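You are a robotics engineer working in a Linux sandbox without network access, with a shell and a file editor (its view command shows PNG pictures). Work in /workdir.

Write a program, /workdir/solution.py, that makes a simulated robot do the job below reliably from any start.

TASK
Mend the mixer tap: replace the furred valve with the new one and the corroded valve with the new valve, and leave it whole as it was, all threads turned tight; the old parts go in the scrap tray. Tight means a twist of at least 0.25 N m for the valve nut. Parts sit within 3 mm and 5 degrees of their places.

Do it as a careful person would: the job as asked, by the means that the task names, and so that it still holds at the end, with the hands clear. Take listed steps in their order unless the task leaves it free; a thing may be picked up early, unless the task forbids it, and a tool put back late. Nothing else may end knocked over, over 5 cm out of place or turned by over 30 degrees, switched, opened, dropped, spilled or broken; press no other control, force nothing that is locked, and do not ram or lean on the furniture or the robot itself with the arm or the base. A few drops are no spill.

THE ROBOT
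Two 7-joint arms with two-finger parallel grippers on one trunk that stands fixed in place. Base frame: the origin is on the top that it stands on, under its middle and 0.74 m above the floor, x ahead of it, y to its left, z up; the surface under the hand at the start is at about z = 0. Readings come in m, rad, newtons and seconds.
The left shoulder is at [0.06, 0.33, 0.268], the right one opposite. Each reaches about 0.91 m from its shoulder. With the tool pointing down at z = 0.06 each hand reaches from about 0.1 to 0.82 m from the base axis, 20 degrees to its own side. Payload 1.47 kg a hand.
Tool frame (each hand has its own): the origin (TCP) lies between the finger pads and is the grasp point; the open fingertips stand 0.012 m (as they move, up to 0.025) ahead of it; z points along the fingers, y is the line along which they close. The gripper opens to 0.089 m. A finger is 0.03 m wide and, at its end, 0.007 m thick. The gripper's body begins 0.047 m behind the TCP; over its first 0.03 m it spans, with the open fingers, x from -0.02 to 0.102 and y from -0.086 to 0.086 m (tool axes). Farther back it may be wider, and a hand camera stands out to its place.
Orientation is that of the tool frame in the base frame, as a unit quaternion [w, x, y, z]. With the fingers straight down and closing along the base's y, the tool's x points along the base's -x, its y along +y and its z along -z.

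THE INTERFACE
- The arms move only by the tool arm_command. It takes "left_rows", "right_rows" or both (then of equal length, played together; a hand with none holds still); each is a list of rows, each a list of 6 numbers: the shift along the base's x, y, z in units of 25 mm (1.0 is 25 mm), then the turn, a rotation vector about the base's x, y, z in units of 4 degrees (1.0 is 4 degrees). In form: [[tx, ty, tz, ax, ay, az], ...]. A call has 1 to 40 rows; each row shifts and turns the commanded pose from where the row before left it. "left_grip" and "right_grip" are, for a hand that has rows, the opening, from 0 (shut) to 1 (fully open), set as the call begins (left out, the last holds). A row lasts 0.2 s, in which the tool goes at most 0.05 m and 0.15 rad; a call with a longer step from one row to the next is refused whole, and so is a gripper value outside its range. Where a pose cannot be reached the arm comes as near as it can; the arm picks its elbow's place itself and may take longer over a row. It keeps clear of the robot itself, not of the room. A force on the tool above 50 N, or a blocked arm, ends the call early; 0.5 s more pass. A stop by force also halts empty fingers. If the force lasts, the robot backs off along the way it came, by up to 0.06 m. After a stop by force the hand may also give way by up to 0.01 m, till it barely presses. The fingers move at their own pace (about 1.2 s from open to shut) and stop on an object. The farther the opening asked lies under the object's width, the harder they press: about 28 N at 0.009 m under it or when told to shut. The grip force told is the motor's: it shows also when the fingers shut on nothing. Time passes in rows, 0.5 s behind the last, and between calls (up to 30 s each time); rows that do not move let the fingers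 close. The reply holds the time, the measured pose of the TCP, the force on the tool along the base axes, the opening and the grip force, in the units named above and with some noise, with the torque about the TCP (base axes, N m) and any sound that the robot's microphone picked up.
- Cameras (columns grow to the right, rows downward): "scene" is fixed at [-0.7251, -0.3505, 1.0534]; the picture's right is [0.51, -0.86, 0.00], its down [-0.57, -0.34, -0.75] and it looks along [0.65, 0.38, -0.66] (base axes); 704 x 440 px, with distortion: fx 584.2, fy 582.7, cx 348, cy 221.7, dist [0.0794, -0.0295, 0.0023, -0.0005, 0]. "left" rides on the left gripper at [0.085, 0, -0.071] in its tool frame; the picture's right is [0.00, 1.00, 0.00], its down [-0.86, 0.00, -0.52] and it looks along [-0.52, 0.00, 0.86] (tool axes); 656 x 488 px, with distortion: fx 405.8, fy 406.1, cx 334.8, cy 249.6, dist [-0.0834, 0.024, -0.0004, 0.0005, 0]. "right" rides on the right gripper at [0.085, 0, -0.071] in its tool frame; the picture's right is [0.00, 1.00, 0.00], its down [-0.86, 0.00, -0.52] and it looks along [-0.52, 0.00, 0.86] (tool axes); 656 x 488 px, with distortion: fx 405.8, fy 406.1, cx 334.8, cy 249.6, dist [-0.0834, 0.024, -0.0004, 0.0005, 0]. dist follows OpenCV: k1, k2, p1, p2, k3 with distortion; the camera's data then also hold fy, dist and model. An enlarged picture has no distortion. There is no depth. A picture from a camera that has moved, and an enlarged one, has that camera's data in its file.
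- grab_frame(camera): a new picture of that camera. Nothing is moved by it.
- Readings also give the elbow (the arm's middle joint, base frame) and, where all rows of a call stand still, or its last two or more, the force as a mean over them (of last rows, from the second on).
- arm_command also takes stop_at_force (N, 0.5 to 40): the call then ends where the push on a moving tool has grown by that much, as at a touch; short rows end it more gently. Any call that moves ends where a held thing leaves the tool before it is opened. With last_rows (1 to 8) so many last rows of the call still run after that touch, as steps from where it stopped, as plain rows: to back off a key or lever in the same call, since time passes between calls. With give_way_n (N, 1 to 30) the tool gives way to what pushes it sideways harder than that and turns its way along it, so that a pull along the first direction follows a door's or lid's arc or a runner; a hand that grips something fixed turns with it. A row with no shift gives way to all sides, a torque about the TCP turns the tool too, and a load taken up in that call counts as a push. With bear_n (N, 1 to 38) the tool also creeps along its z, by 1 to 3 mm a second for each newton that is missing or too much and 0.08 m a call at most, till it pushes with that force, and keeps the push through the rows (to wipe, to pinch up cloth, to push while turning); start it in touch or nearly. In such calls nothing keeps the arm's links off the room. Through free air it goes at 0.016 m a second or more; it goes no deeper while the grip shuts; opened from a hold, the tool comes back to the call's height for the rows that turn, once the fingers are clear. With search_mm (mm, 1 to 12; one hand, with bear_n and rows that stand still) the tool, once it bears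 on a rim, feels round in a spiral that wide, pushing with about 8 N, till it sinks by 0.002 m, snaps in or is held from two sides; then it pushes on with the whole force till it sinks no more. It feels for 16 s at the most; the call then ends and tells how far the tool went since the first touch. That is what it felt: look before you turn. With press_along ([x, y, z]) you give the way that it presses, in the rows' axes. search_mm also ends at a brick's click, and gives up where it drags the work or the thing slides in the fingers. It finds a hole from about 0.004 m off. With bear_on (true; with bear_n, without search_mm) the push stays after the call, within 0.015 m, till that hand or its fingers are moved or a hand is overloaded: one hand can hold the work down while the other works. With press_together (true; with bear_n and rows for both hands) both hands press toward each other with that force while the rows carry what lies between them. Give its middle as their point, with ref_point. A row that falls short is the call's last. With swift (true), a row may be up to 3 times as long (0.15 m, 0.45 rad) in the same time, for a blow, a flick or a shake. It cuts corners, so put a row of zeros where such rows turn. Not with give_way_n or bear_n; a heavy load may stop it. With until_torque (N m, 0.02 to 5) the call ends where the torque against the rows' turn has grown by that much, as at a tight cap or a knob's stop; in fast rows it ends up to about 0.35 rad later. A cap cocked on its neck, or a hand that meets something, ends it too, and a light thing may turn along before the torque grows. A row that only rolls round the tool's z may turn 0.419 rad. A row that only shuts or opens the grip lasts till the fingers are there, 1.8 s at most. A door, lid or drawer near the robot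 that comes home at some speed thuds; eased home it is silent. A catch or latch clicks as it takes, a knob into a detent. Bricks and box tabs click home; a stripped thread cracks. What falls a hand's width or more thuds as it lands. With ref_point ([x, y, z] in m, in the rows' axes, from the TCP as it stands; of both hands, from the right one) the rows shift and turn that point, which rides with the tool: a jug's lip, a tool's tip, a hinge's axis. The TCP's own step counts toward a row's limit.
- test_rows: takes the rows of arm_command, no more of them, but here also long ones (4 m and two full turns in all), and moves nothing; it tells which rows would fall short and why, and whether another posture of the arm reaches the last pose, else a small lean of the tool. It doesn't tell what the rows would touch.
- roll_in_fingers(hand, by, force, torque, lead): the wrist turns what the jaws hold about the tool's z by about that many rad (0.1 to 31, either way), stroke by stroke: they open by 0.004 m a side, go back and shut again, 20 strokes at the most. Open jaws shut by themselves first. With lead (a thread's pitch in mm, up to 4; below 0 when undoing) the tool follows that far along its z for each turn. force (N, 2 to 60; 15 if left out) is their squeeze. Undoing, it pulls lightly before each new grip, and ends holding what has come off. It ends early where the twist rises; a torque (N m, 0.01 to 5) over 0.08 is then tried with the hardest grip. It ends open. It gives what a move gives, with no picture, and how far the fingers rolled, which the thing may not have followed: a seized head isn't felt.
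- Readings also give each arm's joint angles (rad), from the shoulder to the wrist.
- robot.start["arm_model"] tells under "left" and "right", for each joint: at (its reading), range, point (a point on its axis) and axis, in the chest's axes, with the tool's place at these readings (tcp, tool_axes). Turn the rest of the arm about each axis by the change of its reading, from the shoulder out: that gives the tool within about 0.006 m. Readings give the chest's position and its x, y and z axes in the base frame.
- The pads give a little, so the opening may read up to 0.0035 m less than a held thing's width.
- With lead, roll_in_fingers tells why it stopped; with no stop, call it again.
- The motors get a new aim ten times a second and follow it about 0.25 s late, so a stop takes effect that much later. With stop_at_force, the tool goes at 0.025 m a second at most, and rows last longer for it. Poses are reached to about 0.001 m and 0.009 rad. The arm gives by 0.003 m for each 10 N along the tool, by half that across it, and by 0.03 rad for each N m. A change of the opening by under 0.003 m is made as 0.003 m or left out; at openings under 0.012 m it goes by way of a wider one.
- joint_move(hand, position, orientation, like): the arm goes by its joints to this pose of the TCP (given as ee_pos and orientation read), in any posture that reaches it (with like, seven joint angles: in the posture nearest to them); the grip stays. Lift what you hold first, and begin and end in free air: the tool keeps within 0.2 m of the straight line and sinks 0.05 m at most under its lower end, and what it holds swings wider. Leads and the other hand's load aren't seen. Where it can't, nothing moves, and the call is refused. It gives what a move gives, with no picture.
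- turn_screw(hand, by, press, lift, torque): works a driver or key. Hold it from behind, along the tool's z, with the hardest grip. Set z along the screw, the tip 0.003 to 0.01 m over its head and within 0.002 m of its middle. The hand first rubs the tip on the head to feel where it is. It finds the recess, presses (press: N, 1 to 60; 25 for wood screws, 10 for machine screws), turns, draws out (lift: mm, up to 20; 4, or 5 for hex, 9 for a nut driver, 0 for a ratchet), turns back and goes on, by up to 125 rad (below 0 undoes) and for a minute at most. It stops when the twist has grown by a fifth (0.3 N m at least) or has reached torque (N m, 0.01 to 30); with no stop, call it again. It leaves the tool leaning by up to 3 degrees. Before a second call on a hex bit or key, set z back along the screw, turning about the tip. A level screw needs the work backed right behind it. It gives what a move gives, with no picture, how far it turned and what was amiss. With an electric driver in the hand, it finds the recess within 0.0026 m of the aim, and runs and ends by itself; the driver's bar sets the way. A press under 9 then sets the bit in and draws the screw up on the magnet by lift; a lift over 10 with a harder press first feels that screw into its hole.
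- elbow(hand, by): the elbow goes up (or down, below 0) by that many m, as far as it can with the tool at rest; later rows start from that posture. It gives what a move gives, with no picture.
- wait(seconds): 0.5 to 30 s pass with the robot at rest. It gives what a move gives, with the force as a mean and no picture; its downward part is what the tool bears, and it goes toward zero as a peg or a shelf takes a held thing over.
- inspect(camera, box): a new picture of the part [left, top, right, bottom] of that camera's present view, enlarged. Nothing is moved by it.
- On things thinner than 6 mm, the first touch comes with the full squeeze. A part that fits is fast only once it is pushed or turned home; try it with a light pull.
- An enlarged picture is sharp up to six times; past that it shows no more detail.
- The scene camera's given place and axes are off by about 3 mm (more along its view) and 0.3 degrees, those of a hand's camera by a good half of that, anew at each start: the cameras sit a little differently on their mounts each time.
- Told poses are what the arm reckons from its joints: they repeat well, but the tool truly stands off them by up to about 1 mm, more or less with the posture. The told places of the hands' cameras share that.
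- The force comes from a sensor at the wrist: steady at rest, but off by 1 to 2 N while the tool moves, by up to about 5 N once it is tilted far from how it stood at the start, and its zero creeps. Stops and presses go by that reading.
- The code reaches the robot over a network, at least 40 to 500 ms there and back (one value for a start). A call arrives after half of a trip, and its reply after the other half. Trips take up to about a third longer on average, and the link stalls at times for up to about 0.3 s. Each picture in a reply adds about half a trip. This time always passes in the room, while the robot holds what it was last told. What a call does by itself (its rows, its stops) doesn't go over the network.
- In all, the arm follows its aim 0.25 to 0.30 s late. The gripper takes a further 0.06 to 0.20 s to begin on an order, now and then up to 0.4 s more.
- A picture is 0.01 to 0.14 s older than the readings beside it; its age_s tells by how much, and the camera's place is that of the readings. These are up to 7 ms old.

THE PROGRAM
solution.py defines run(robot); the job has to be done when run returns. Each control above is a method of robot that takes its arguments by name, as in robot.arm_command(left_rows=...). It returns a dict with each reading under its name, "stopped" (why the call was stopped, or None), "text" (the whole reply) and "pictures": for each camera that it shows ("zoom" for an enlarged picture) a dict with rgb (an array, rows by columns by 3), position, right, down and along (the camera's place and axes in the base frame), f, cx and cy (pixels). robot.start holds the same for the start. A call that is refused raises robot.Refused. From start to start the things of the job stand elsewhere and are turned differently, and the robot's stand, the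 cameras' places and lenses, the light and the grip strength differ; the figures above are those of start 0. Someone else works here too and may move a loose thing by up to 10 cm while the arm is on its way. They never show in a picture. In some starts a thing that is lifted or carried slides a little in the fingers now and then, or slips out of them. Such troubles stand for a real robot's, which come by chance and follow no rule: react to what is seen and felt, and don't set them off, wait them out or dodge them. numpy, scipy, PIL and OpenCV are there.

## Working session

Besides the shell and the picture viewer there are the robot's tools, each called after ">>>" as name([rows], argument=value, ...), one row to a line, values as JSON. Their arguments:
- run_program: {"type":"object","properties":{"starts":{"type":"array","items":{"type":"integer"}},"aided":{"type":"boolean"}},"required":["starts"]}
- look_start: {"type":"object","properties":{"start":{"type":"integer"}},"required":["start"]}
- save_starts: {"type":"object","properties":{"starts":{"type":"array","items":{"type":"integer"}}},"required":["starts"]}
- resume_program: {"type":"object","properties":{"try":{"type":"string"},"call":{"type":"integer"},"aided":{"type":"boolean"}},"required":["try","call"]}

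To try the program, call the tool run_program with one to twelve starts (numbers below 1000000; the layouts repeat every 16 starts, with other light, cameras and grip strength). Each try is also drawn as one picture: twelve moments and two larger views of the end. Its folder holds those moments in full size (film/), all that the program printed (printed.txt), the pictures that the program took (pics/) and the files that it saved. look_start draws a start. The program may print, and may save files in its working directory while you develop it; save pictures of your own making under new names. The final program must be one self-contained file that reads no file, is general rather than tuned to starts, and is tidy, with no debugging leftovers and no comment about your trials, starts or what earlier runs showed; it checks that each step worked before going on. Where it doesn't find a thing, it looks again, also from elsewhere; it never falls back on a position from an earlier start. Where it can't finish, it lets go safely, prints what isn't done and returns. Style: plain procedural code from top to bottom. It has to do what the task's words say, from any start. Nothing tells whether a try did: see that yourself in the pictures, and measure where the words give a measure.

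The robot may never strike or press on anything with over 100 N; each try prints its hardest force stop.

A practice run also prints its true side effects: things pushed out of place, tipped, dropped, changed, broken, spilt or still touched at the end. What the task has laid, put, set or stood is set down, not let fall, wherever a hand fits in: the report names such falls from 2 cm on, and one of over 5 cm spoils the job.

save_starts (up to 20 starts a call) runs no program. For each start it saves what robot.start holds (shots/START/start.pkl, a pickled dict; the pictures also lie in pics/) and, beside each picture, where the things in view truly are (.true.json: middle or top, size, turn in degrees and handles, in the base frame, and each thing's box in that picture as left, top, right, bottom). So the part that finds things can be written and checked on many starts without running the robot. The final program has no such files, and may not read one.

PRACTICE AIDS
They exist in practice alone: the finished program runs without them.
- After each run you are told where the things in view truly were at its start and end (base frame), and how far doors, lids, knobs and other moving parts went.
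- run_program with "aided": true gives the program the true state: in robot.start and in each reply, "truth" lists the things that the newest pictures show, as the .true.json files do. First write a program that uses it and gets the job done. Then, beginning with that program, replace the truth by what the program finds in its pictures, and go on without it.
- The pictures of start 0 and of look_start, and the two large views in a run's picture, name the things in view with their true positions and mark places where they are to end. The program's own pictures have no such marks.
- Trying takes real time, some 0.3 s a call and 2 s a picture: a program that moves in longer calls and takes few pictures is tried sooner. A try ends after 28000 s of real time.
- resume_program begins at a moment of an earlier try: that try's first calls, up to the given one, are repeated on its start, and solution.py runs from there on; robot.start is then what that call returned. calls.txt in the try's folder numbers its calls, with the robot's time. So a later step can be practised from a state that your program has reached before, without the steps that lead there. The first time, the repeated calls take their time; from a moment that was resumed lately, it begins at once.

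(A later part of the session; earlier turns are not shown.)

```bash
cd /workdir && cat src/40_task.py
```

```text
# ---------------------------------------------------------------- taking and setting down

def jaw_gap(kind):
    return KINDS[kind]['width'] + 0.016


def grip_poses(kind, foot, yaws, pitch=0.0):
    """Poses that hold a standing part with the pads' lowest corner at the kind's height."""
    poses = np.column_stack([np.tile(foot, (len(yaws), 1)), yaws, np.full(len(yaws), pitch)])
    height = KINDS[kind]['pad'] + 0.012 * np.cos(pitch) + 0.015 * abs(np.sin(pitch))
    return backed(shifted(poses, height * UP), 0.013)


def hovering(kind, poses):
    """From here the camera has the top of a part in the middle of its picture."""
    return backed(poses, HOVER + length(kind) - KINDS[kind]['pad'] - 0.025)


def lifted(foot, poses):
    """Straight up, until a part is clear of the column or of the tray's rim."""
    return shifted(poses, (CAP_HEIGHT + 0.015 - foot[2] if foot[2] > 0.08 else 0.045) * UP)


def stances(hand, kind, foot, pitch=0.0, yaws=None):
    """Costs and poses for holding a part that stands at this foot, the best first."""
    poses = grip_poses(kind, foot, WORLD['tap_yaw'] + np.arange(24) * np.pi / 12 if yaws is None else yaws, pitch)
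    sight = [(*(CAMERA * share + (1 - share) * HOVER * UP), 0.004) for share in (0.2, 0.4, 0.6)]
    cost = (cramp(clearances(hand, poses, jaw_gap(kind), spare=foot))
            + cramp(clearances(hand, lifted(foot, poses), jaw_gap(kind), spare=foot))
            + cramp(clearances(hand, hovering(kind, poses), jaw_gap(kind), sight, spare=foot))
            + 0.05 * np.abs(twist(hand, poses)) + 0.03 * np.abs(twist(hand, poses) - twist(hand, here(hand)))
            + np.where(np.abs(twist(hand, poses)) < MAX_TWIST, 3 * abs(pitch), np.inf))
    return [(cost[i], poses[i]) for i in np.argsort(cost) if cost[i] < np.inf]


def least_cost(hand, kind, foot, pitch=0.0):
    return min((cost for cost, _ in stances(hand, kind, foot, pitch)), default=np.inf)


def flats(part):
    """The yaws to hold a part at: a head by its flats, a round part anyhow."""
    return None if part['yaw'] is None else part['yaw'] + np.arange(8) * np.pi / 4


def feel_down(hand, goal, force):
    """Move to the goal, slowly at the end, until something is met. Returns how far short it stopped."""
    short = np.inf
    for _ in range(4):
        start = here(hand)
        way = np.linalg.norm(goal[:3] - start[:3])
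        marks = np.r_[np.arange(way - 0.005, 0.014, -0.005), np.arange(min(way - 0.001, 0.014), 0, -0.0012), 0] / way
        poses = shifted(np.tile(goal, (len(marks), 1)), marks[:, None] * (start[:3] - goal[:3]))
        stopped = play(hand, rows_through(hand, poses), stop_at_force=force)['stopped']
        before, short = short, np.linalg.norm(goal[:3] - here(hand)[:3])
        if not stopped or short < 0.009 or before - short < 0.0015:
            break
    return short


def close_on(hand, part, pose):
    """Move onto a part, shut the jaws and note how it sits in them."""
    kind, start = part['kind'], here(hand)
    if feel_down(hand, pose, 6) < 0.003:
        settle(hand, pose)
        if abs(set_jaws(hand, 0) - KINDS[kind]['width']) < 0.005:
            axes = orientation(hand).as_matrix()
            grasp = (part['foot'] - here(hand)[:3]) @ axes * [1, 0, 1]
            part.update(place='hand', grasp=grasp, lean=part['axis'] @ axes * [1, 0, 1])
            WORLD['held'][hand] = part
            return
        set_jaws(hand, jaw_gap(kind))
    straight(hand, start)
    part['place'] = 'lost'
    raise Lost('the %s was not between the fingers' % part['name'])


def let_go(hand, place, height):
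    """Open the jaws on a part that rests at this height."""
    part = WORLD['held'].pop(hand)
    foot = here(hand)[:3] + orientation(hand).apply(part['grasp'])
    part.update(place=place, foot=np.r_[foot[:2], height], axis=UP)
    if part['kind'] == 'head':
        part['yaw'] = here(hand)[3]
    set_jaws(hand, jaw_gap(part['kind']))


def holding_pose(part, foot, yaw):
    """The pose that brings a held part upright to this foot."""
    pose = np.r_[foot, yaw, np.arctan2(part['lean'][0], -part['lean'][2])]
    return shifted(pose, -tool_axes(pose) @ part['grasp'])


def go_over(hand, part, pitch):
    """Hover over a standing part with open jaws. Returns the pose that will hold it."""
    for _, pose in stances(hand, part['kind'], part['foot'], pitch, flats(part))[:4]:
        if travel(hand, hovering(part['kind'], pose), jaw_gap(part['kind']), then=[pose, lifted(part['foot'], pose)]):
            return pose
    raise Trouble('the %s hand cannot reach the %s' % (hand, part['name']))


def pick_up(hand, part, pitch=0.0):
    """Take a part from the bench, where a last look shows it."""
    pose = go_over(hand, part, pitch)
    foot, score = fit_standing(snap(hand), part, part['foot'], 0.025)
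    if score < GOOD_FIT[part['kind']] or apart(foot, part['foot']) > 0.012:
        part['place'] = 'lost'
        raise Lost('the %s is not where it was' % part['name'])
    pose = shifted(pose, foot - part['foot'])
    part['foot'] = foot
    straight(hand, hovering(part['kind'], pose))
    close_on(hand, part, pose)
    straight(hand, lifted(foot, pose))


def carry_over(hand, foot, yaws=None):
    """Bring the held part over this foot. Returns the pose that will set it there, or None."""
    part = WORLD['held'][hand]
    pitch = holding_pose(part, foot, 0)[4]
    for _, stance in stances(hand, part['kind'], foot, pitch, yaws)[:4]:
        pose = holding_pose(part, foot, stance[3])
        if travel(hand, lifted(foot, pose), then=[pose]):
            return pose
    return None


def set_down(hand, pose, place, height):
    """Lower the held part until it stands, let go and draw back."""
    part = WORLD['held'][hand]
    feel_down(hand, shifted(pose, -0.005 * UP), 3)
    let_go(hand, place, height)
    straight(hand, hovering(part['kind'], here(hand)))


def free_spots(hands, kind, near):
    """Bare places on the bench that these (hand, pitch) pairs all reach with ease, the nearest first."""
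    ground = map_points()
    spots = ground[(WORLD['bare'] > 0.04) & on_bench(ground, 0.08)]
    cost = apart(spots, near) + 3 * np.maximum(0.1 - room_gap(spots + 0.005 * UP), 0)
    cost += sum(2 * np.maximum(0.26 - apart(spots, shoulder), 0) for shoulder in SHOULDER.values())
    for hand, _ in hands:
        cost += 2 * np.maximum(np.abs(apart(spots, SHOULDER[hand]) - 0.45) - 0.13, 0)
    for _ in range(25):
        if len(spots) == 0 or cost.min() == np.inf:
            break
        spot = spots[cost.argmin()]
        cost[apart(spots, spot) < 0.04] = np.inf
        if room_gap(spot[None] + 0.005 * UP)[0] > 0.05 and all(least_cost(h, kind, spot, p) < np.inf for h, p in hands):
            yield spot


def park(hand, near, also=()):
    """Stand the held part on a bare place near a point, where the pairs `also` can take it as well."""
    part = WORLD['held'][hand]
    pitch = holding_pose(part, near, 0)[4]
    for spot in free_spots([(hand, pitch), *also], part['kind'], near):
        for _, stance in stances(hand, part['kind'], spot, pitch)[:1]:
            pose = holding_pose(part, spot, stance[3])
            if not travel(hand, backed(pose, 0.15), then=[lifted(spot, pose), pose]):
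                continue
            if bare_reach(snap(hand), spot[None, None])[0, 0] > 0.02:
                straight(hand, lifted(spot, pose))
                return set_down(hand, pose, 'bench', 0.0)
    raise Trouble('there is no free place for the %s' % part['name'])


# ---------------------------------------------------------------- finding a part again

def seek(part):
    """Look for a part round where it was last known, then further out."""
    centre, eyes = part['foot'] * [1, 1, 0], []
    for offset in [np.zeros(3)] * 2 + list(0.2 * heading(np.arange(6) * np.pi / 3)):
        picture = view(centre + offset, 0.33, eyes)
        if picture is None:
            continue
        eyes.append(picture['position'])
        foot, score = fit_standing(picture, part, centre + offset, 0.13)
        if score > GOOD_FIT[part['kind']]:
            part.update(foot=foot, place='bench', axis=UP, yaw=None)
            return
    raise Trouble('the %s was not found again' % part['name'])


def persist(step, *arguments):
    """Do a step; whenever it loses a part, find that part and do the step again."""
    for _ in range(8):
        try:
            for part in WORLD['parts']:
                if part['place'] == 'lost':
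                    seek(part)
            return step(*arguments)
        except Lost as loss:
            print(loss)
    raise Trouble('parts keep getting lost')


# ---------------------------------------------------------------- work at a column

def seat_point(column, kind):
    return column['axis'] + KINDS[kind]['seat'] * UP


def turning_yaws(hand, axis):
    """The longest run of yaws, in rising order, through which the hand can turn the nut."""
    yaws = bearing(axis - SHOULDER[hand]) + np.linspace(-1, 1, 29) * (MAX_TWIST - 0.3)
    foot = axis + KINDS['nut']['seat'] * UP
    gaps = clearances(hand, grip_poses('nut', foot, yaws), jaw_gap('nut'), spare=axis)
    labels, count = ndimage.label(cramp(gaps) < cramp(gaps).min() + 0.6)
    return max((yaws[labels == label] for label in range(1, count + 1)), key=len, default=yaws[:0])


def choose_hand(axis):
    """The hand that has most room at this column."""
    def cost(hand):
        room = sum(least_cost(hand, kind, axis + KINDS[kind]['seat'] * UP) for kind in ('head', 'nut', 'valve'))
        return room + 12 / max(len(turning_yaws(hand, axis)) - 3, 1e-3) + 3 * abs(apart(axis, SHOULDER[hand]) - 0.4)
    hand = min(HANDS, key=cost)
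    if cost(hand) > 100:
        raise Trouble('neither hand can work at this column')
    return hand


def measure_column(hand, head):
    """See the cap from three sides: that gives the column's axis, and the error of the camera's place."""
    WORLD['camera_error'][hand] = np.zeros(3)
    poses = [hovering('head', pose) for _, pose in stances(hand, 'head', head['foot'])]
    poses.sort(key=lambda pose: twist(hand, pose) * np.sign(-twist(hand, here(hand)) or 1))
    feet, sides = [], []
    for pose in [poses[i * (len(poses) - 1) // 8] for i in (1, 4, 7)]:
        if travel(hand, pose, jaw_gap('head')):
            foot, score = fit_standing(snap(hand), head, head['foot'], 0.012)
            if score > GOOD_FIT['head']:
                feet.append(complex(*foot[:2]))
                sides.append(np.exp(1j * here(hand)[3]))
    if len(feet) < 2:
        raise Trouble('the %s was not seen from close by' % head['name'])
    axis, error = np.linalg.lstsq(np.column_stack([np.ones(len(sides)), sides]), np.array(feet), rcond=None)[0]
    WORLD['camera_error'][hand] = np.array([error.real, -error.imag, 0])
    head['foot'][:2] = axis.real, axis.imag
    return head['foot'] * [1, 1, 0]


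def pull_off(hand, part, pitch=0.0):
    """Draw a part straight up off its column."""
    foot = part['foot']
    pose = go_over(hand, part, pitch)
    close_on(hand, part, pose)
    straight(hand, shifted(pose, 0.012 * UP), step=0.003)
    straight(hand, lifted(foot, pose), step=0.012)


def turn(hand, angle, step, rise=0.0, after=(), **options):
    """Turn the tool about the upright. Returns the reply and the angle that it turned."""
    before, count = twist(hand, here(hand)), int(abs(angle) / step) + 1
    reply = play(hand, [row(rise / count * UP, angle / count * UP)] * count + list(after), **options)
    return reply, twist(hand, here(hand)) - before


def regrip_nut(hand, nut, yaw, height):
    """Let go of the nut, turn back to this yaw and take it again at this height. Returns the bare hand's force."""
    set_jaws(hand, KINDS['nut']['width'] + 0.008)
    pose = grip_poses('nut', nut['foot'] * [1, 1, 0] + height * UP, [yaw])[0]
    turn(hand, twist(hand, pose) - twist(hand, here(hand)), 0.38)
    straight(hand, pose)
    force = reading(hand, 'force')[2]
    if abs(set_jaws(hand, 0) - KINDS['nut']['width']) > 0.004:
        raise Trouble('the nut is not between the fingers')
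    return force


def unscrew(hand, nut):
    """Undo the nut stroke by stroke, with a light pull after each, and lift it off."""
    yaws, seat = turning_yaws(hand, nut['foot'] * [1, 1, 0]), nut['foot']
    pose = grip_poses('nut', seat, yaws[:1])[0]
    if not travel(hand, lifted(seat, pose), jaw_gap('nut'), then=[pose]) or feel_down(hand, pose, 6) > 0.003:
        raise Trouble('the nut cannot be reached')
    stroke, turns = yaws[-1] - yaws[0], 0.0
    while turns < 9:
        height = seat[2] + THREAD_PITCH * min(turns, 3.5)
        bare = regrip_nut(hand, nut, yaws[0], height)
        turn(hand, stroke, 0.26, THREAD_PITCH * stroke / (2 * np.pi), [row(0.0015 * UP)] * 2 + [STILL] * 2)
        turns += stroke / (2 * np.pi)
        if bare - reading(hand, 'force')[2] < 3.5:
            grasp = np.array([0, 0, KINDS['nut']['pad'] + 0.025])
            nut.update(place='hand', grasp=grasp, lean=-UP)
            WORLD['held'][hand] = nut
            straight(hand, lifted(seat, np.r_[pose[:3], here(hand)[3], 0]), step=0.012)
            return
    raise Trouble('the nut does not come off')


def put_on(hand, column, yaws=None):
    """Lower the held part onto its column. Returns how far over its seat it came to rest."""
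    part = WORLD['held'][hand]
    kind = KINDS[part['kind']]
    pose = carry_over(hand, seat_point(column, part['kind']), yaws)
    if pose is None:
        raise Trouble('the column cannot be reached with the %s' % part['name'])
    above = shifted(pose, (kind['entry'] + 0.003 - kind['seat']) * UP)
    settle(hand, np.r_[pose[:2], here(hand)[2:]])
    if feel_down(hand, above, 5) < 0.002:
        settle(hand, above)
        feel_down(hand, shifted(pose, -0.003 * UP), 8)
    if here(hand)[2] - pose[2] > kind['entry'] - kind['seat'] - 0.007:
        play(hand, [STILL] * 3, bear_n=8, search_mm=5)
        feel_down(hand, np.r_[here(hand)[:2], pose[2] - 0.003, here(hand)[3:]], 8)
    return here(hand)[2] - pose[2]


def screw_on(hand, nut, column):
    """Run the held nut down its thread and tighten it."""
    yaws = turning_yaws(hand, column['axis'])
    if put_on(hand, column, yaws[-1:]) > 0.008:
        raise Trouble('the nut does not go onto its thread')
    del WORLD['held'][hand]
    nut.update(place='tap', foot=seat_point(column, 'nut'))
    stroke = yaws[-1] - yaws[0]
    reply, angle = turn(hand, -stroke, 0.26, bear_n=4)
    turns = -angle / (2 * np.pi)
    while turns < 8:
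        regrip_nut(hand, nut, yaws[-1], nut['foot'][2] + THREAD_PITCH * max(3 - turns, 0))
        reply, angle = turn(hand, -stroke, 0.2, -THREAD_PITCH * stroke / (2 * np.pi), until_torque=0.15)
        turns -= angle / (2 * np.pi)
        if reply['stopped']:
            break
    set_jaws(hand, KINDS['nut']['width'] + 0.008)
    regrip_nut(hand, nut, (yaws[0] + yaws[-1]) / 2, nut['foot'][2])
    for _ in range(12):
        turn(hand, -0.012, 0.1, after=[STILL])
        if reading(hand, 'wrist_torque')[2] > TIGHT:
            break
    print('nut: %.1f turns, %.2f N m' % (turns, reading(hand, 'wrist_torque')[2]))
    set_jaws(hand, jaw_gap('nut'))
    straight(hand, lifted(nut['foot'], here(hand)))


def press_home(hand, head):
    """Press on the cap with shut fingers, then try the head with a light pull."""
    grip = grip_poses('head', head['foot'], [here(hand)[3]])[0]
    over = np.r_[grip[:2], CAP_HEIGHT + 0.025 + 0.012, grip[3:]]
    straight(hand, over)
    set_jaws(hand, 0)
    play(hand, [row(-0.001 * UP)] * 30, stop_at_force=3)
    for _ in range(14):
        play(hand, [row(-0.0015 * UP), STILL])
        if reading(hand, 'force')[2] > 40:
            break
    straight(hand, over)
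    set_jaws(hand, jaw_gap('head'))
    straight(hand, grip, step=0.01)
    set_jaws(hand, 0)
    for _ in range(3):
        play(hand, [row(0.0007 * UP), STILL, STILL])
    set_jaws(hand, jaw_gap('head'))
    straight(hand, hovering('head', grip))


# ---------------------------------------------------------------- the steps

def strip(hand, part):
    """Take a part off the column and stand it on the bench."""
    if part['place'] == 'tap':
        near = part['foot']
        unscrew(hand, part) if part['kind'] == 'nut' else pull_off(hand, part)
        park(hand, near)


def tray_spots():
    """Places on the tray's floor that are clear of what is in it."""
    middle, yaw = WORLD['tray']
    spots = [middle + a * heading(yaw) + b * heading(yaw + np.pi / 2) + TRAY_FLOOR * UP
             for a in (-0.03, 0.03, 0) for b in (0, -0.018, 0.018)]
    return [spot for spot in spots if all(apart(spot, part['foot']) > 0.035 for part in WORLD['parts'] if part['place'] == 'tray')]


def tray_plan(hand, pitch):
    """The cost of the best place in the tray for this hand and pitch, and that place."""
    return min(((least_cost(hand, 'valve', spot, pitch) + 0.5 * (index >= 6) + 0.2 * (index % 3 > 0), spot)
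                for index, spot in enumerate(tray_spots())), key=lambda plan: plan[0], default=(np.inf, None))


def see_tray(hand, pitch):
    """With the valve in hand, look at the tray and follow it if it has been moved."""
    middle, yaw = WORLD['tray']
    _, spot = tray_plan(hand, pitch)
    for _, stance in stances(hand, 'valve', spot, pitch)[:4]:
        if travel(hand, backed(stance, 0.17)):
            tray = spot_tray(snap(hand))
            if tray:
                WORLD['tray'] = tray
                return
    raise Trouble('the tray was not found again')


def scrap(hand, valve):
    """Stand an old valve in the tray, by way of the bench where no one grip will do for both ends."""
    while valve['place'] != 'tray':
        hands = [hand] if valve['place'] == 'tap' else HANDS
        takes = {(h, p): least_cost(h, 'valve', valve['foot'], p) for h in hands for p in PITCHES}
        sets = {(h, p): tray_plan(h, p)[0] for h in HANDS for p in PITCHES}
        taker, setter = min(takes, key=takes.get), min(sets, key=sets.get)
        both = min(takes, key=lambda pair: takes[pair] + sets[pair])
        if takes[taker] + sets[setter] == np.inf:
            raise Trouble('the %s cannot be brought to the tray' % valve['name'])
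        if takes[both] + sets[both] < takes[taker] + sets[setter] + 6:
            taker = setter = both
        near = valve['foot']
        (pull_off if valve['place'] == 'tap' else pick_up)(taker[0], valve, taker[1])
        if taker != setter:
            park(taker[0], near, [setter])
            continue
        see_tray(*setter)
        pose = carry_over(setter[0], tray_plan(*setter)[1])
        if pose is None:
            raise Trouble('the tray is out of reach')
        set_down(setter[0], pose, 'tray', TRAY_FLOOR)


def fetch(hand, part, column):
    """Take a part in an upright grip; where this hand cannot, have it brought nearer first."""
    takes = {(h, p): least_cost(h, part['kind'], part['foot'], p) for h in HANDS for p in PITCHES}
    helper = min(takes, key=takes.get)
    if takes[helper] == np.inf:
        raise Trouble('the %s is out of reach' % part['name'])
    if takes[hand, 0] > takes[helper] + 6:
        pick_up(helper[0], part, helper[1])
        park(helper[0], column['axis'], [(hand, 0.0)])
    pick_up(hand, part)


def fit(hand, part, column):
    """Put a part on the column and make it fast."""
    fetch(hand, part, column)
    kind = part['kind']
    if kind == 'nut':
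        return screw_on(hand, part, column)
    yaws = None
    if kind == 'head':
        yaws = [column['head_yaw']]
    if put_on(hand, column, yaws) > 0.005:
        raise Trouble('the %s does not go home' % part['name'])
    let_go(hand, 'tap', KINDS[kind]['seat'])
    part['foot'] = seat_point(column, kind)
    if kind == 'head':
        return press_home(hand, part)
    straight(hand, lifted(part['foot'], here(hand)))


def mend(name, colour, u):
    """Strip one column, change its valve and build it up again."""
    axis = tap_point(u, 0)
    hand = choose_hand(axis)
    head = new_part('head', name + ' head', axis + KINDS['head']['seat'] * UP, 'tap', colour)
    head['yaw'] = WORLD['tap_yaw']
    column = dict(axis=measure_column(hand, head))
    column['head_yaw'] = head['yaw'] = stances(hand, 'head', head['foot'], 0.0, flats(head))[0][1][3]
    shroud, nut, old = (new_part(kind, name + ' ' + label, seat_point(column, kind), 'tap')
                        for kind, label in (('shroud', 'shroud'), ('nut', 'nut'), ('valve', 'old valve')))
    for part in (head, shroud, nut):
        persist(strip, hand, part)
    persist(scrap, hand, old)
    if not spare_valves():
        raise Trouble('no new valve was found')
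    new = min(spare_valves(), key=lambda valve: min(least_cost(hand, 'valve', valve['foot']), 20) + apart(valve['foot'], axis))
    for part in (new, nut, shroud, head):
        persist(fit, hand, part, column)


def run(robot):
    WORLD.clear()
    WORLD.update(robot=robot, now=dict(robot.start), parts=[], held={}, camera_error={})
    try:
        survey([find_tap()], 2)
        if 'tray' not in WORLD:
            raise Trouble('the scrap tray was not found')
        mend('hot', 'red', -COLUMN_PITCH / 2)
        mend('cold', 'blue', COLUMN_PITCH / 2)
    except Trouble as trouble:
        print('not finished:', trouble)
```

```bash
cd /workdir && cat build.sh dev/tail.py dev/rest.py && ls dev runs | head -100
```

```text
#!/bin/sh
cd /workdir
if [ "$1" = final ]; then cat src/*.py > solution.py; else cat src/*.py dev/tail.py $1 > solution.py; fi
python3 -c "import solution"


# ---- dev only
import pickle as _pk, time as _tm, sys as _sys, traceback as _tb
_run, _call, _fit_standing = run, call, fit_standing
_LOG = []; _T = {'truth': []}
def _who():
    f = _sys._getframe(2); names = []
    while f and len(names) < 9:
        n = f.f_code.co_name
        if n in ('_run', 'run'): break
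        if n not in ('play', 'call', '<listcomp>', '<genexpr>', 'persist', 'mend', '_w', 'follow', 'swing'): names.append(n)
        f = f.f_back
    return '<'.join(names[:4])
def _near(foot, kind):
    c = [t for t in _T['truth'] if 'centre' in t and kind in t['name'] and 'block' not in t['name']]
    return min(c, key=lambda t: np.linalg.norm(np.array(t['centre']) - foot - length(kind) / 2 * UP), default=None)
def call(name, **a):
    n = len(_LOG) + 1
    try: r = _call(name, **a)
    except Exception as e:
        _LOG.append(dict(name=name, args=a, refused=str(e))); print('  %d %s REFUSED %s' % (n, name, e)); raise
    if r.get('truth'): _T['truth'] = r['truth']
    _LOG.append(dict(name=name, args=a, who=_who(), reply={k: v for k, v in r.items() if k != 'pictures'},
                     held={h: {k: v for k, v in p.items()} for h, p in WORLD['held'].items()}, parts=[dict(p) for p in WORLD['parts']] if name == 'grab_frame' else None))
    note = ' | '.join(l for l in r['text'].split('\n') if not l.startswith(('left_', 'right_', 't:', 'chest', 'left joints', 'right joints')))
    if name == 'test_rows':
        if 'short' in r['text']: print('  %d test %s' % (n, r['text'][:230]))
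    elif name in ('grab_frame', 'inspect'): print('  %d pic %s %s' % (n, a['camera'], _who()))
    else:
        h = a.get('hand') or ('left' if 'left_rows' in a else 'right'); p = here(h)
        print('  %d %s %.0f %s [%.4f %.4f %.4f %.0f %.0f] j3 %.2f F%s Tz %.2f op %.4f g %.0f %s %s' % (n, h[0], r.get('t', 0), 'JM' if name == 'joint_move' else len(a.get(h + '_rows', [])), *p[:3], *np.degrees(p[3:]), reading(h, 'joint angles')[2], reading(h, 'force').tolist(), reading(h, 'wrist_torque')[2], reading(h, 'opening'), reading(h, 'grasp_force'), _who(), note[:150]))
    return r
def fit_standing(picture, part, foot, reach):
    f, s = _fit_standing(picture, part, foot, reach)
    if 'name' in part:
        t = _near(f, part['kind'])
        print('   FIT', part['name'], f.round(4), 'score %.2f' % s, 'truth', t and (t['name'], t['centre'], t['tilt']))
    return f, s
def _inhand(hand, tag):
    part = WORLD['held'].get(hand)
    if not part: return
    call('grab_frame', camera=hand); axes = orientation(hand).as_matrix(); p = here(hand)[:3]
    t = _near(p + axes @ part['grasp'], part['kind'])
    if t: print('   INHAND', tag, part['name'], 'true mid', (1000 * (np.array(t['centre']) - p) @ axes).round(1), 'thought', (1000 * (part['grasp'] + part['lean'] * length(part['kind']) / 2)).round(1), 'tilt', t['tilt'], t['name'])
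def _after(name, tag):
    f = globals()[name]
    def _w(hand, *a, **k):
        r = f(hand, *a, **k); _inhand(hand, tag); return r
    globals()[name] = _w
def run(robot):
    np.set_printoptions(suppress=True, linewidth=200, precision=4)
    if robot.start.get('truth') and DEV_INHAND:
        _after('close_on', 'gripped'); _after('carry_over', 'arrived')
    try:
        _run(robot)
    except Exception:
        _tb.print_exc(file=_sys.stdout)
    _pk.dump(dict(log=_LOG, start={k: v for k, v in robot.start.items() if k != 'pictures'}, world={k: v for k, v in WORLD.items() if k not in ('robot', 'clutter')}), open('log.pkl', 'wb'))
    print('cpu %.0f' % _tm.process_time()); print(' ' * 2500)
DEV_INHAND = True
import pickle,sys,numpy as np,json
sys.path.insert(0,'/workdir')
import solution as S
from scipy import ndimage
from PIL import Image
np.set_printoptions(suppress=True,precision=3,linewidth=200)
def restore(run):
    D=pickle.load(open(f'/workdir/runs/{run}/log.pkl','rb')); W=S.WORLD; W.clear(); W.update(D['world'])
    if 'heights' in W: S.update_map([])
    return D
import glob,functools
@functools.lru_cache(None)
def picfiles(run):
    L=pickle.load(open(f'/workdir/runs/{run}/log.pkl','rb'))['log']
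    ns=[i+1 for i,e in enumerate(L) if e['name'] in ('grab_frame','inspect') and 'reply' in e]
    fs=sorted((f for f in glob.glob(f'/workdir/runs/{run}/pics/*.png') if '/000_' not in f),key=lambda f:int(f.split('/')[-1].split('_')[0]))
    assert len(ns)==len(fs),(len(ns),len(fs))
    return dict(zip(ns,fs))
def pic(run,n,err=0.0):
    f=picfiles(run)[n]
    p=json.load(open(f[:-4]+'.json')); p['rgb']=np.array(Image.open(f).convert('RGB'))
    return S.prepared(p,err)
def mont(items,cols,path='/tmp/m.png',scale=1):
    import cv2
    ims=[cv2.resize(np.uint8(pic(*i)['rgb']) if isinstance(i,tuple) else np.uint8(i),None,fx=scale,fy=scale,interpolation=cv2.INTER_AREA if scale<1 else cv2.INTER_CUBIC) for i in items]
    import geo; geo.sheet(ims,cols,path)
dev:
a1.py
a2.py
a3.py
b1.py
b2.py
b3.py
b4.py
b5.py
b6.py
e1.py
e10.py
e11.py
e12.py
e13.py
e14.py
e2.py
e3.py
e4.py
e5.py
e6.py
e7.py
e8.py
e9.py
geo.py
kin0.py
lib.py
m.png
m2.png
mont.py
rest.py
scenes0.png
scenes1.png
t1.py
t2.py
t3.py
tail.py
vis0.py

runs:
002_start12
003_start12
004_start12
005_start12
006_start12
007_start12
008_start12
009_start12
010_start12
011_start12
012_start12
013_start12
014_start12
015_start12
016_start12
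017_start9
018_start9
019_start0
019_start5
020_start16
020_start21
021_start3
022_start0
023_start0
024_start0
024_start1
024_start10
024_start12
024_start13
024_start14
024_start2
024_start3
024_start4
024_start7
024_start8
024_start9
```

```bash
cd /workdir && ls runs/024_start3 && head -c 14000 runs/024_start3/printed.txt
```

```text
calls.txt
film
film.png
log.pkl
pics
printed.txt
solution.py
  2 l 2 4 [0.3405 0.1391 0.3798 -180 -0] j3 -0.13 F[0.4, 0.0, 0.1] Tz 0.01 op 0.0888 g 0 make_room<travel<view<find_tap 
  3 l 4 JM [0.3795 0.2136 0.3797 -135 0] j3 -0.01 F[0.4, 0.1, 0.2] Tz 0.01 op 0.0888 g 0 make_room<travel<view<find_tap 
  5 l 5 2 [0.3794 0.2134 0.3809 -135 -0] j3 -0.01 F[0.1, -0.1, 0.2] Tz 0.01 op 0.0888 g 0 make_room<travel<view<find_tap 
  6 r 8 JM [0.2282 -0.0649 0.4291 180 0] j3 0.01 F[0.1, -0.1, 0.0] Tz 0.00 op 0.0888 g 0 travel<view<find_tap 
  8 r 10 8 [0.2350 -0.0551 0.3952 -180 31] j3 -0.21 F[-0.1, 0.3, -0.5] Tz 0.01 op 0.0888 g 0 travel<view<find_tap 
  9 pic right snap<view<find_tap
  11 l 13 3 [0.3418 0.2277 0.3793 -134 0] j3 -0.01 F[0.1, 0.0, 0.6] Tz 0.00 op 0.0888 g 0 make_room<travel<view<survey 
  12 l 15 JM [0.3301 0.4608 0.3805 -89 0] j3 -0.00 F[0.5, -0.3, 0.1] Tz 0.00 op 0.0888 g 0 make_room<travel<view<survey 
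  13 l 17 JM [0.1539 0.6150 0.3812 -43 0] j3 -0.05 F[0.4, 0.0, 0.3] Tz 0.00 op 0.0888 g 0 make_room<travel<view<survey 
  14 l 19 JM [-0.0786 0.5960 0.3803 3 0] j3 -0.07 F[0.5, 0.3, 0.0] Tz 0.00 op 0.0888 g 0 make_room<travel<view<survey 
  16 l 21 8 [-0.1569 0.7476 0.3801 3 -0] j3 -0.16 F[0.4, -0.2, -0.1] Tz 0.01 op 0.0888 g 0 make_room<travel<view<survey 
  18 r 24 6 [0.3022 0.0495 0.3950 -180 0] j3 -0.03 F[0.3, 0.4, -0.1] Tz 0.00 op 0.0888 g 0 travel<view<survey 
  19 r 30 JM [0.1753 0.1048 0.3959 0 0] j3 0.07 F[0.0, 0.0, 0.0] Tz 0.00 op 0.0888 g 0 travel<view<survey 
  21 r 32 8 [0.2145 0.2496 0.3707 -0 16] j3 0.02 F[0.0, 0.0, 0.0] Tz 0.00 op 0.0888 g 0 travel<view<survey 
  22 pic right snap<view<survey
  24 r 35 7 [0.1763 0.1037 0.3760 0 0] j3 0.03 F[-0.1, 0.3, -0.1] Tz 0.00 op 0.0888 g 0 travel<view<survey 
  25 r 38 JM [0.3274 0.0317 0.3761 0 0] j3 0.04 F[-0.2, 0.2, 0.2] Tz -0.01 op 0.0888 g 0 travel<view<survey 
  27 r 41 7 [0.4171 0.1501 0.3748 -0 31] j3 0.12 F[-0.5, -0.1, 0.2] Tz 0.01 op 0.0888 g 0 travel<view<survey 
  28 pic right snap<view<survey
  30 r 44 7 [0.3279 0.0308 0.3755 0 0] j3 0.07 F[-0.2, 0.3, 0.0] Tz 0.01 op 0.0888 g 0 travel<view<survey 
  31 r 46 JM [0.4629 -0.1303 0.3751 -30 -0] j3 -0.14 F[-0.2, 0.2, 0.0] Tz 0.00 op 0.0888 g 0 travel<view<survey 
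  33 r 50 7 [0.3635 -0.1827 0.3756 -30 31] j3 0.13 F[-0.1, 0.1, 0.1] Tz -0.03 op 0.0888 g 0 travel<view<survey 
  34 pic right snap<view<survey
  36 r 53 6 [0.2900 -0.2186 0.3757 -30 -0] j3 -0.13 F[0.0, 0.3, -0.1] Tz 0.00 op 0.0888 g 0 travel<view<survey 
  37 r 55 JM [0.3095 -0.2727 0.3757 30 0] j3 0.00 F[-0.1, 0.3, -0.1] Tz 0.00 op 0.0888 g 0 travel<view<survey 
  39 r 57 4 [0.3085 -0.2719 0.3430 30 1] j3 0.00 F[-0.2, 0.2, -0.1] Tz 0.00 op 0.0888 g 0 travel<view<survey 
  40 pic right snap<view<survey
  42 r 61 6 [0.4673 -0.2349 0.3426 30 0] j3 0.00 F[-0.3, 0.2, -0.4] Tz 0.00 op 0.0588 g 0 travel<measure_column 
  43 r 64 JM [0.2523 0.0404 0.3432 -180 -0] j3 0.03 F[-0.3, 0.1, -0.2] Tz 0.00 op 0.0588 g 0 travel<measure_column 
  45 r 66 5 [0.2532 0.0387 0.2408 -180 0] j3 0.04 F[-0.4, 0.0, 0.0] Tz 0.00 op 0.0588 g 0 travel<measure_column 
  46 pic right snap<measure_column
   FIT hot head [0.2526 0.0399 0.1335] score 1.51 truth ('hot tap head', [0.255, 0.04, 0.15], 0)
  48 r 72 21 [0.2539 0.0400 0.2406 60 -0] j3 0.23 F[-0.3, 0.1, 0.0] Tz 0.00 op 0.0588 g 0 travel<measure_column 
  49 pic right snap<measure_column
   FIT hot head [0.2548 0.0437 0.1335] score 1.47 truth ('hot tap head', [0.255, 0.04, 0.15], 0)
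  51 r 78 19 [0.2529 0.0390 0.2414 -45 -0] j3 0.33 F[-0.3, 0.1, -0.2] Tz 0.01 op 0.0588 g 0 travel<measure_column 
  52 pic right snap<measure_column
   FIT hot head [0.2572 0.0401 0.1335] score 1.43 truth ('hot tap head', [0.255, 0.04, 0.15], 0)
  54 r 83 17 [0.2547 0.0411 0.2409 45 0] j3 0.23 F[-0.3, 0.0, -0.1] Tz 0.00 op 0.0588 g 0 travel<go_over<pull_off<strip 
  56 r 89 25 [0.2545 0.0410 0.1625 45 0] j3 0.25 F[-0.3, 0.3, -0.1] Tz 0.00 op 0.0588 g 0 feel_down<close_on<pull_off<strip 
  57 r 91 1 [0.2551 0.0405 0.1629 45 0] j3 0.25 F[1.8, -1.7, 0.2] Tz 0.04 op 0.0440 g 27 set_jaws<close_on<pull_off<strip 
  58 pic right _inhand<pull_off<strip
   INHAND gripped hot head true mid [-0.5  0.3 12.9] thought [ 0.1  0.  13.1] tilt 0 hot tap head
  59 r 93 4 [0.2548 0.0408 0.1731 45 -0] j3 0.25 F[1.6, -1.7, -1.2] Tz 0.00 op 0.0440 g 27 straight<pull_off<strip heard: pop
  60 r 95 4 [0.2535 0.0425 0.2113 45 -0] j3 0.25 F[-0.5, 0.2, -0.9] Tz 0.00 op 0.0440 g 27 straight<pull_off<strip 
  62 r 97 4 [0.2679 0.0692 0.2798 45 -0] j3 0.25 F[-0.3, 0.3, -1.0] Tz 0.00 op 0.0440 g 27 travel<park<strip 
  63 r 99 JM [0.3649 0.0009 0.2803 75 0] j3 0.10 F[-0.5, 0.4, -0.6] Tz 0.00 op 0.0440 g 27 travel<park<strip 
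  65 r 101 7 [0.3995 0.0391 0.1788 76 0] j3 0.12 F[-0.4, 0.3, -0.7] Tz 0.01 op 0.0440 g 27 travel<park<strip 
  67 pic right snap<park<strip
  68 r 104 4 [0.3999 0.0406 0.0748 75 0] j3 0.03 F[-0.5, 0.3, -0.3] Tz 0.01 op 0.0440 g 26 straight<park<strip 
  69 r 108 20 [0.4001 0.0405 0.0295 75 0] j3 0.04 F[-0.5, 0.2, 0.0] Tz 0.01 op 0.0440 g 27 feel_down<set_down<park<strip stopped in row 18 (right hand): the force on the tool changed by as much as was asked; the commanded pose now lies on the row's line, as far along as 
  70 r 110 1 [0.4001 0.0405 0.0295 75 0] j3 0.04 F[-0.4, 0.2, -0.2] Tz 0.01 op 0.0580 g 0 set_jaws<let_go<set_down<park 
  71 r 111 3 [0.3999 0.0391 0.1076 75 0] j3 0.05 F[-0.2, 0.1, -0.6] Tz 0.00 op 0.0580 g 0 straight<set_down<park<strip 
  73 r 114 6 [0.3999 0.0396 0.2205 75 0] j3 0.07 F[-0.6, 0.0, -0.4] Tz 0.00 op 0.0633 g 0 travel<go_over<pull_off<strip 
  74 r 116 JM [0.2933 0.1140 0.2200 90 0] j3 0.03 F[-0.2, 0.2, -0.2] Tz 0.00 op 0.0633 g 0 travel<go_over<pull_off<strip 
  76 r 119 6 [0.2543 0.0414 0.2074 90 0] j3 0.04 F[-0.2, 0.3, -0.4] Tz 0.00 op 0.0633 g 0 travel<go_over<pull_off<strip 
  78 r 125 25 [0.2545 0.0412 0.1305 90 -0] j3 0.05 F[-0.5, 0.4, 0.0] Tz 0.00 op 0.0633 g 0 feel_down<close_on<pull_off<strip 
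  79 r 127 1 [0.2546 0.0414 0.1307 90 -0] j3 0.05 F[-0.6, 0.4, 0.3] Tz 0.00 op 0.0467 g 27 set_jaws<close_on<pull_off<strip 
  80 pic right _inhand<pull_off<strip
   INHAND gripped hot shroud true mid [-1.4  0.4 13.7] thought [-0.4  0.  13.5] tilt 0 tap shroud
  81 r 129 5 [0.2547 0.0418 0.1436 90 -0] j3 0.05 F[-0.2, 0.2, -0.8] Tz 0.00 op 0.0467 g 27 straight<pull_off<strip 
  82 r 132 6 [0.2548 0.0403 0.2102 90 -0] j3 0.06 F[-0.4, 0.3, -0.5] Tz 0.00 op 0.0467 g 27 straight<pull_off<strip 
  84 r 136 15 [0.3896 0.1606 0.1786 75 0] j3 -0.02 F[-0.4, 0.2, -0.6] Tz 0.01 op 0.0467 g 28 travel<park<strip 
  86 pic right snap<park<strip
  87 r 138 4 [0.3904 0.1607 0.0750 75 0] j3 -0.00 F[-0.4, 0.3, -0.2] Tz 0.00 op 0.0467 g 27 straight<park<strip 
  88 r 142 20 [0.3908 0.1602 0.0289 75 -1] j3 -0.02 F[-0.2, 0.3, 0.2] Tz -0.01 op 0.0467 g 27 feel_down<set_down<park<strip stopped in row 17 (right hand): the force on the tool changed by as much as was asked; the commanded pose now lies on the row's line, as far along as 
  89 r 144 1 [0.3908 0.1602 0.0288 75 -1] j3 -0.02 F[-0.3, 0.3, 0.0] Tz 0.00 op 0.0628 g 0 set_jaws<let_go<set_down<park 
  90 r 145 3 [0.3906 0.1606 0.1052 75 -1] j3 -0.02 F[-0.4, 0.1, 0.0] Tz -0.01 op 0.0628 g 0 straight<set_down<park<strip 
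  92 r 152 29 [0.2552 0.0412 0.2107 -40 0] j3 -0.25 F[-0.5, 0.2, -0.1] Tz -0.01 op 0.0540 g 0 travel<unscrew<strip 
  94 r 159 25 [0.2552 0.0412 0.1318 -40 0] j3 -0.24 F[-0.3, 0.4, -0.1] Tz 0.00 op 0.0540 g 0 feel_down<unscrew<strip 
  95 r 160 1 [0.2552 0.0412 0.1318 -40 0] j3 -0.24 F[-0.3, 0.4, -0.2] Tz 0.00 op 0.0460 g 0 set_jaws<regrip_nut<unscrew<strip 
  96 r 161 1 [0.2552 0.0412 0.1318 -40 0] j3 -0.24 F[-0.3, 0.3, -0.1] Tz 0.00 op 0.0460 g 0 turn<regrip_nut<unscrew<strip 
  97 r 162 1 [0.2551 0.0415 0.1328 -40 0] j3 -0.24 F[-0.3, 0.4, -0.1] Tz 0.00 op 0.0460 g 0 straight<regrip_nut<unscrew<strip 
  98 r 164 1 [0.2543 0.0408 0.1329 -40 0] j3 -0.23 F[-2.3, -2.0, -0.4] Tz 0.00 op 0.0388 g 28 set_jaws<regrip_nut<unscrew<strip 
  99 r 169 21 [0.2556 0.0403 0.1339 -155 -0] j3 -0.17 F[3.5, 1.9, -8.8] Tz -0.04 op 0.0388 g 28 turn<unscrew<strip 
  100 r 170 1 [0.2556 0.0404 0.1339 -154 -0] j3 -0.17 F[-0.4, 0.1, -0.2] Tz 0.00 op 0.0460 g 0 set_jaws<regrip_nut<unscrew<strip 
  101 r 174 12 [0.2546 0.0412 0.1378 -40 0] j3 0.04 F[-0.3, 0.2, 0.1] Tz 0.00 op 0.0460 g 0 turn<regrip_nut<unscrew<strip 
  102 r 175 1 [0.2554 0.0408 0.1337 -40 0] j3 0.04 F[-0.4, 0.2, 0.0] Tz -0.01 op 0.0460 g 0 straight<regrip_nut<unscrew<strip 
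  103 r 177 1 [0.2546 0.0408 0.1339 -40 0] j3 0.04 F[-2.5, -2.7, 1.3] Tz -0.02 op 0.0388 g 28 set_jaws<regrip_nut<unscrew<strip 
  104 r 182 21 [0.2555 0.0401 0.1348 -155 -0] j3 0.05 F[3.6, 2.2, -8.3] Tz -0.02 op 0.0388 g 27 turn<unscrew<strip 
  105 r 184 1 [0.2555 0.0401 0.1349 -155 -0] j3 0.06 F[-0.4, 0.2, -0.1] Tz 0.00 op 0.0460 g 0 set_jaws<regrip_nut<unscrew<strip 
  106 r 187 12 [0.2546 0.0411 0.1384 -40 -0] j3 0.23 F[-0.4, 0.2, 0.0] Tz 0.00 op 0.0460 g 0 turn<regrip_nut<unscrew<strip 
  107 r 188 1 [0.2549 0.0411 0.1354 -40 -0] j3 0.23 F[-0.3, 0.4, -0.1] Tz 0.00 op 0.0460 g 0 straight<regrip_nut<unscrew<strip 
  108 r 190 1 [0.2543 0.0407 0.1344 -40 0] j3 0.23 F[-1.9, -2.0, 0.2] Tz -0.01 op 0.0388 g 27 set_jaws<regrip_nut<unscrew<strip 
  109 r 195 21 [0.2553 0.0404 0.1353 -154 0] j3 0.20 F[3.5, 1.7, -7.8] Tz -0.04 op 0.0388 g 27 turn<unscrew<strip 
  110 r 197 1 [0.2554 0.0405 0.1354 -154 0] j3 0.20 F[-0.4, 0.3, -0.1] Tz 0.00 op 0.0464 g 0 set_jaws<regrip_nut<unscrew<strip 
  111 r 200 12 [0.2549 0.0408 0.1399 -40 -0] j3 0.36 F[-0.2, 0.3, 0.1] Tz 0.00 op 0.0464 g 0 turn<regrip_nut<unscrew<strip 
  112 r 201 1 [0.2550 0.0413 0.1352 -40 -0] j3 0.36 F[-0.2, 0.1, -0.1] Tz 0.00 op 0.0464 g 0 straight<regrip_nut<unscrew<strip 
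  113 r 203 1 [0.2543 0.0409 0.1352 -40 0] j3 0.36 F[-2.4, -2.8, 1.5] Tz 0.01 op 0.0388 g 27 set_jaws<regrip_nut<unscrew<strip 
  114 r 208 21 [0.2557 0.0405 0.1363 -155 0] j3 0.30 F[3.6, 2.0, -8.9] Tz -0.03 op 0.0388 g 27 turn<unscrew<strip 
  115 r 209 1 [0.2558 0.0406 0.1364 -155 0] j3 0.30 F[-0.4, 0.2, 0.1] Tz -0.01 op 0.0460 g 0 set_jaws<regrip_nut<unscrew<strip 
  116 r 213 12 [0.2551 0.0411 0.1399 -40 -0] j3 0.44 F[-0.3, 0.3, 0.3] Tz 0.00 op 0.0460 g 0 turn<regrip_nut<unscrew<strip 
  117 r 214 1 [0.2548 0.0401 0.1362 -39 0] j3 0.45 F[-0.3, 0.5, 0.1] Tz 0.00 op 0.0460 g 0 straight<regrip_nut<unscrew<strip 
  118 r 215 1 [0.2547 0.0404 0.1366 -39 0] j3 0.45 F[-2.1, -2.1, 1.5] Tz 0.00 op 0.0388 g 27 set_jaws<regrip_nut<unscrew<strip 
  119 r 220 21 [0.2548 0.0411 0.1415 -155 0] j3 0.36 F[-0.1, 0.2, -0.6] Tz 0.00 op 0.0388 g 28 turn<unscrew<strip 
  120 r 222 6 [0.2544 0.0407 0.2102 -155 0] j3 0.35 F[-0.3, 0.3, -0.2] Tz 0.00 op 0.0388 g 28 straight<unscrew<strip 
  122 r 225 4 [0.2463 0.0241 0.2803 -155 -0] j3 0.28 F[-0.4, 0.4, -0.6] Tz -0.01 op 0.0388 g 28 travel<park<strip 
  123 r 231 JM [0.3999 -0.1198 0.2799 -90 -0] j3 0.04 F[-0.3, 0.4, -0.6] Tz 0.00 op 0.0388 g 28 travel<park<strip 
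  125 r 233 5 [0.3999 -0.1198 0.1793 -90 0] j3 0.06 F[-0.3, 0.3, -0.6] Tz 0.00 op 0.0388 g 28 travel<park<strip 
  127 pic right snap<park<strip
  128 r 235 4 [0.4001 -0.1202 0.0731 -90 0] j3 0.07 F[-0.3, 0.2, -0.7] Tz 0.00 op 0.0388 g 28 straight<park<strip 
  129 r 240 20 [0.4006 -0.1197 0.0292 -90 0] j3 0.07 F[0.0, 0.2, 0.4] Tz 0.00 op 0.0388 g 28 feel_down<set_down<park<strip stopped in row 19 (right hand): the force on the tool changed by as much as was asked; the commanded pose now lies on the row's line, as far along as 
  130 r 241 1 [0.4006 -0.1198 0.0291 -90 0] j3 0.07 F[-0.3, 0.3, 0.2] Tz 0.00 op 0.0548 g 0 set_jaws<let_go<set_down<park 
  131 r 243 3 [0.3999 -0.1202 0.0904 -90 0] j3 0.07 F[-0.4, 0.0, -0.1] Tz 0.00 op 0.0548 g 0 straight<set_down<park<strip 
  133 r 247 7 [0.3996 -0.1206 0.2812 -90 0] j3 0.08 F[-0.1, 0.5, 0.2] Tz 0.00 op 0.0320 g 0 travel<go_over<pull_off<scrap 
  134 r 250 JM [0.2458 0.0236 0.2801 60 0] j3 0.07 F[-0.1, 0.3, 0.0] Tz 0.00 op 0.0320 g 0 travel<go_over<pull_off<scrap 
  136 r 252 5 [0.2542 0.0409 0.2282 61 0] j3 0.07 F[-0.2, 0.3, 0.1] Tz 0.00 op 0.0320 g 0 travel<go_over<pull_off<scrap 
  138 r 259 27 [0.2546 0.0413 0.1427 60 0] j3 0.09 F[-0.5, 0.3, 0.2] Tz 0.00 op 0.0320 g 0 feel_down<close_on<pull_off<scrap 
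  139 r 260 1 [0.2547 0.0412 0.1425 60 0] j3 0.09 F[-0.1, 0.0, 0.2] Tz 0.01 op 0.0159 g 28 set_jaws<close_on<pull_off<scrap 
  140 pic right _inhand<pull_off<scrap
   INHAND gripped hot old valve true mid [-1.4 -0.1 21.5] thought [-0.1  0.  21.5] tilt 1 furred valve
  141 r 263 4 [0.2550 0.0415 0.1547 60 0] j3 0.09 F[-0.3, 0.0, -0.3] Tz 0.00 op 0.0159 g 28 straight<pull_off<scrap 
  142 r 265 7 [0.2542 0.0404 0.2352 61 -0] j3 0.10 F[-0.6, 0.3, -0.5] Tz 0.00 op 0.0159 g 28 straight<pull_off<scrap 
  144 r 268 8 [0.1782 -0.1051 0.2791 61 0] j3 0.02 F[-0.2, 0.3, -0.5] Tz 0.00 op 0.0159 g 27 travel<see_tray<scrap 
  145 r 270 JM [0.2740 -0.1917 0.2805 40 0] j3 0.01 F[-0.3, 0.3, 0.1] Tz 0.00 op 0.0159 g 28 travel<see_tray<scrap 
  146 r 271 JM [0.3142 -0.3455 0.2802 15 0] j3 -0.01 F[-0.5, 0.4, -0.2] Tz -0.01 op 0.0159 g 28 travel<see_tray<scrap 
  148 r 273 4 [0.3140 -0.3452 0.2278 15 0] j3 -0.01 F[-0.3, 0.4, -0.3] Tz 0.00 op 0.0159 g 28 travel<see_tray<scrap 
  149 pic right snap<see_tray<scrap
  151 r 276 8 [0.3122 -0.3476 0.1034 15 -0] j3 -0.02 F[-0.3, 0.4, -0.2] Tz 0.01 op 0.0159 g 28 travel<carry_over<scrap 
  153 pic right _inhand<scrap
   INHAND arrived hot old valve true mid [-1.3 -0.  21.4] thought [-0.1  0.  21.5] tilt 0 furred valve
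  154 r 282 20 [0.3124 -0.3478 0.0583 15 -0] j3 -0.02 F[-0.3, 0.2, 0.7] Tz 0.00 op 0.0159 g 28 feel_down<set_down<scrap stopped in row 18 (right hand): the force on the tool changed by as much as was asked; the commanded pose now lies on the row's line, as far along as 
  155 r 283 1 [0.3124 -0.3478 0.0582 15 -0] j3 -0.02 F[-0.4, 0.2, 0.5] Tz 0.00 op 0.0316 g 0 set_jaws<let_go<set_down<scrap 
  156 r 284 3 [0.3119 -0.3478 0.1456 15 0] j3 -0.03 F[-0.2, 0.4, 0.2] Tz 0.00 op 0.0316 g 0 straight<set_down<scrap 
  158 r 287 8 [0.4166 -0.3553 0.2789 15 -1] j3 -0.03 F[-0.4, 0.0, 0.2] Tz 0.01 op 0.0316 g 0 travel<go_over<pick_up<fetch 
  159 
```

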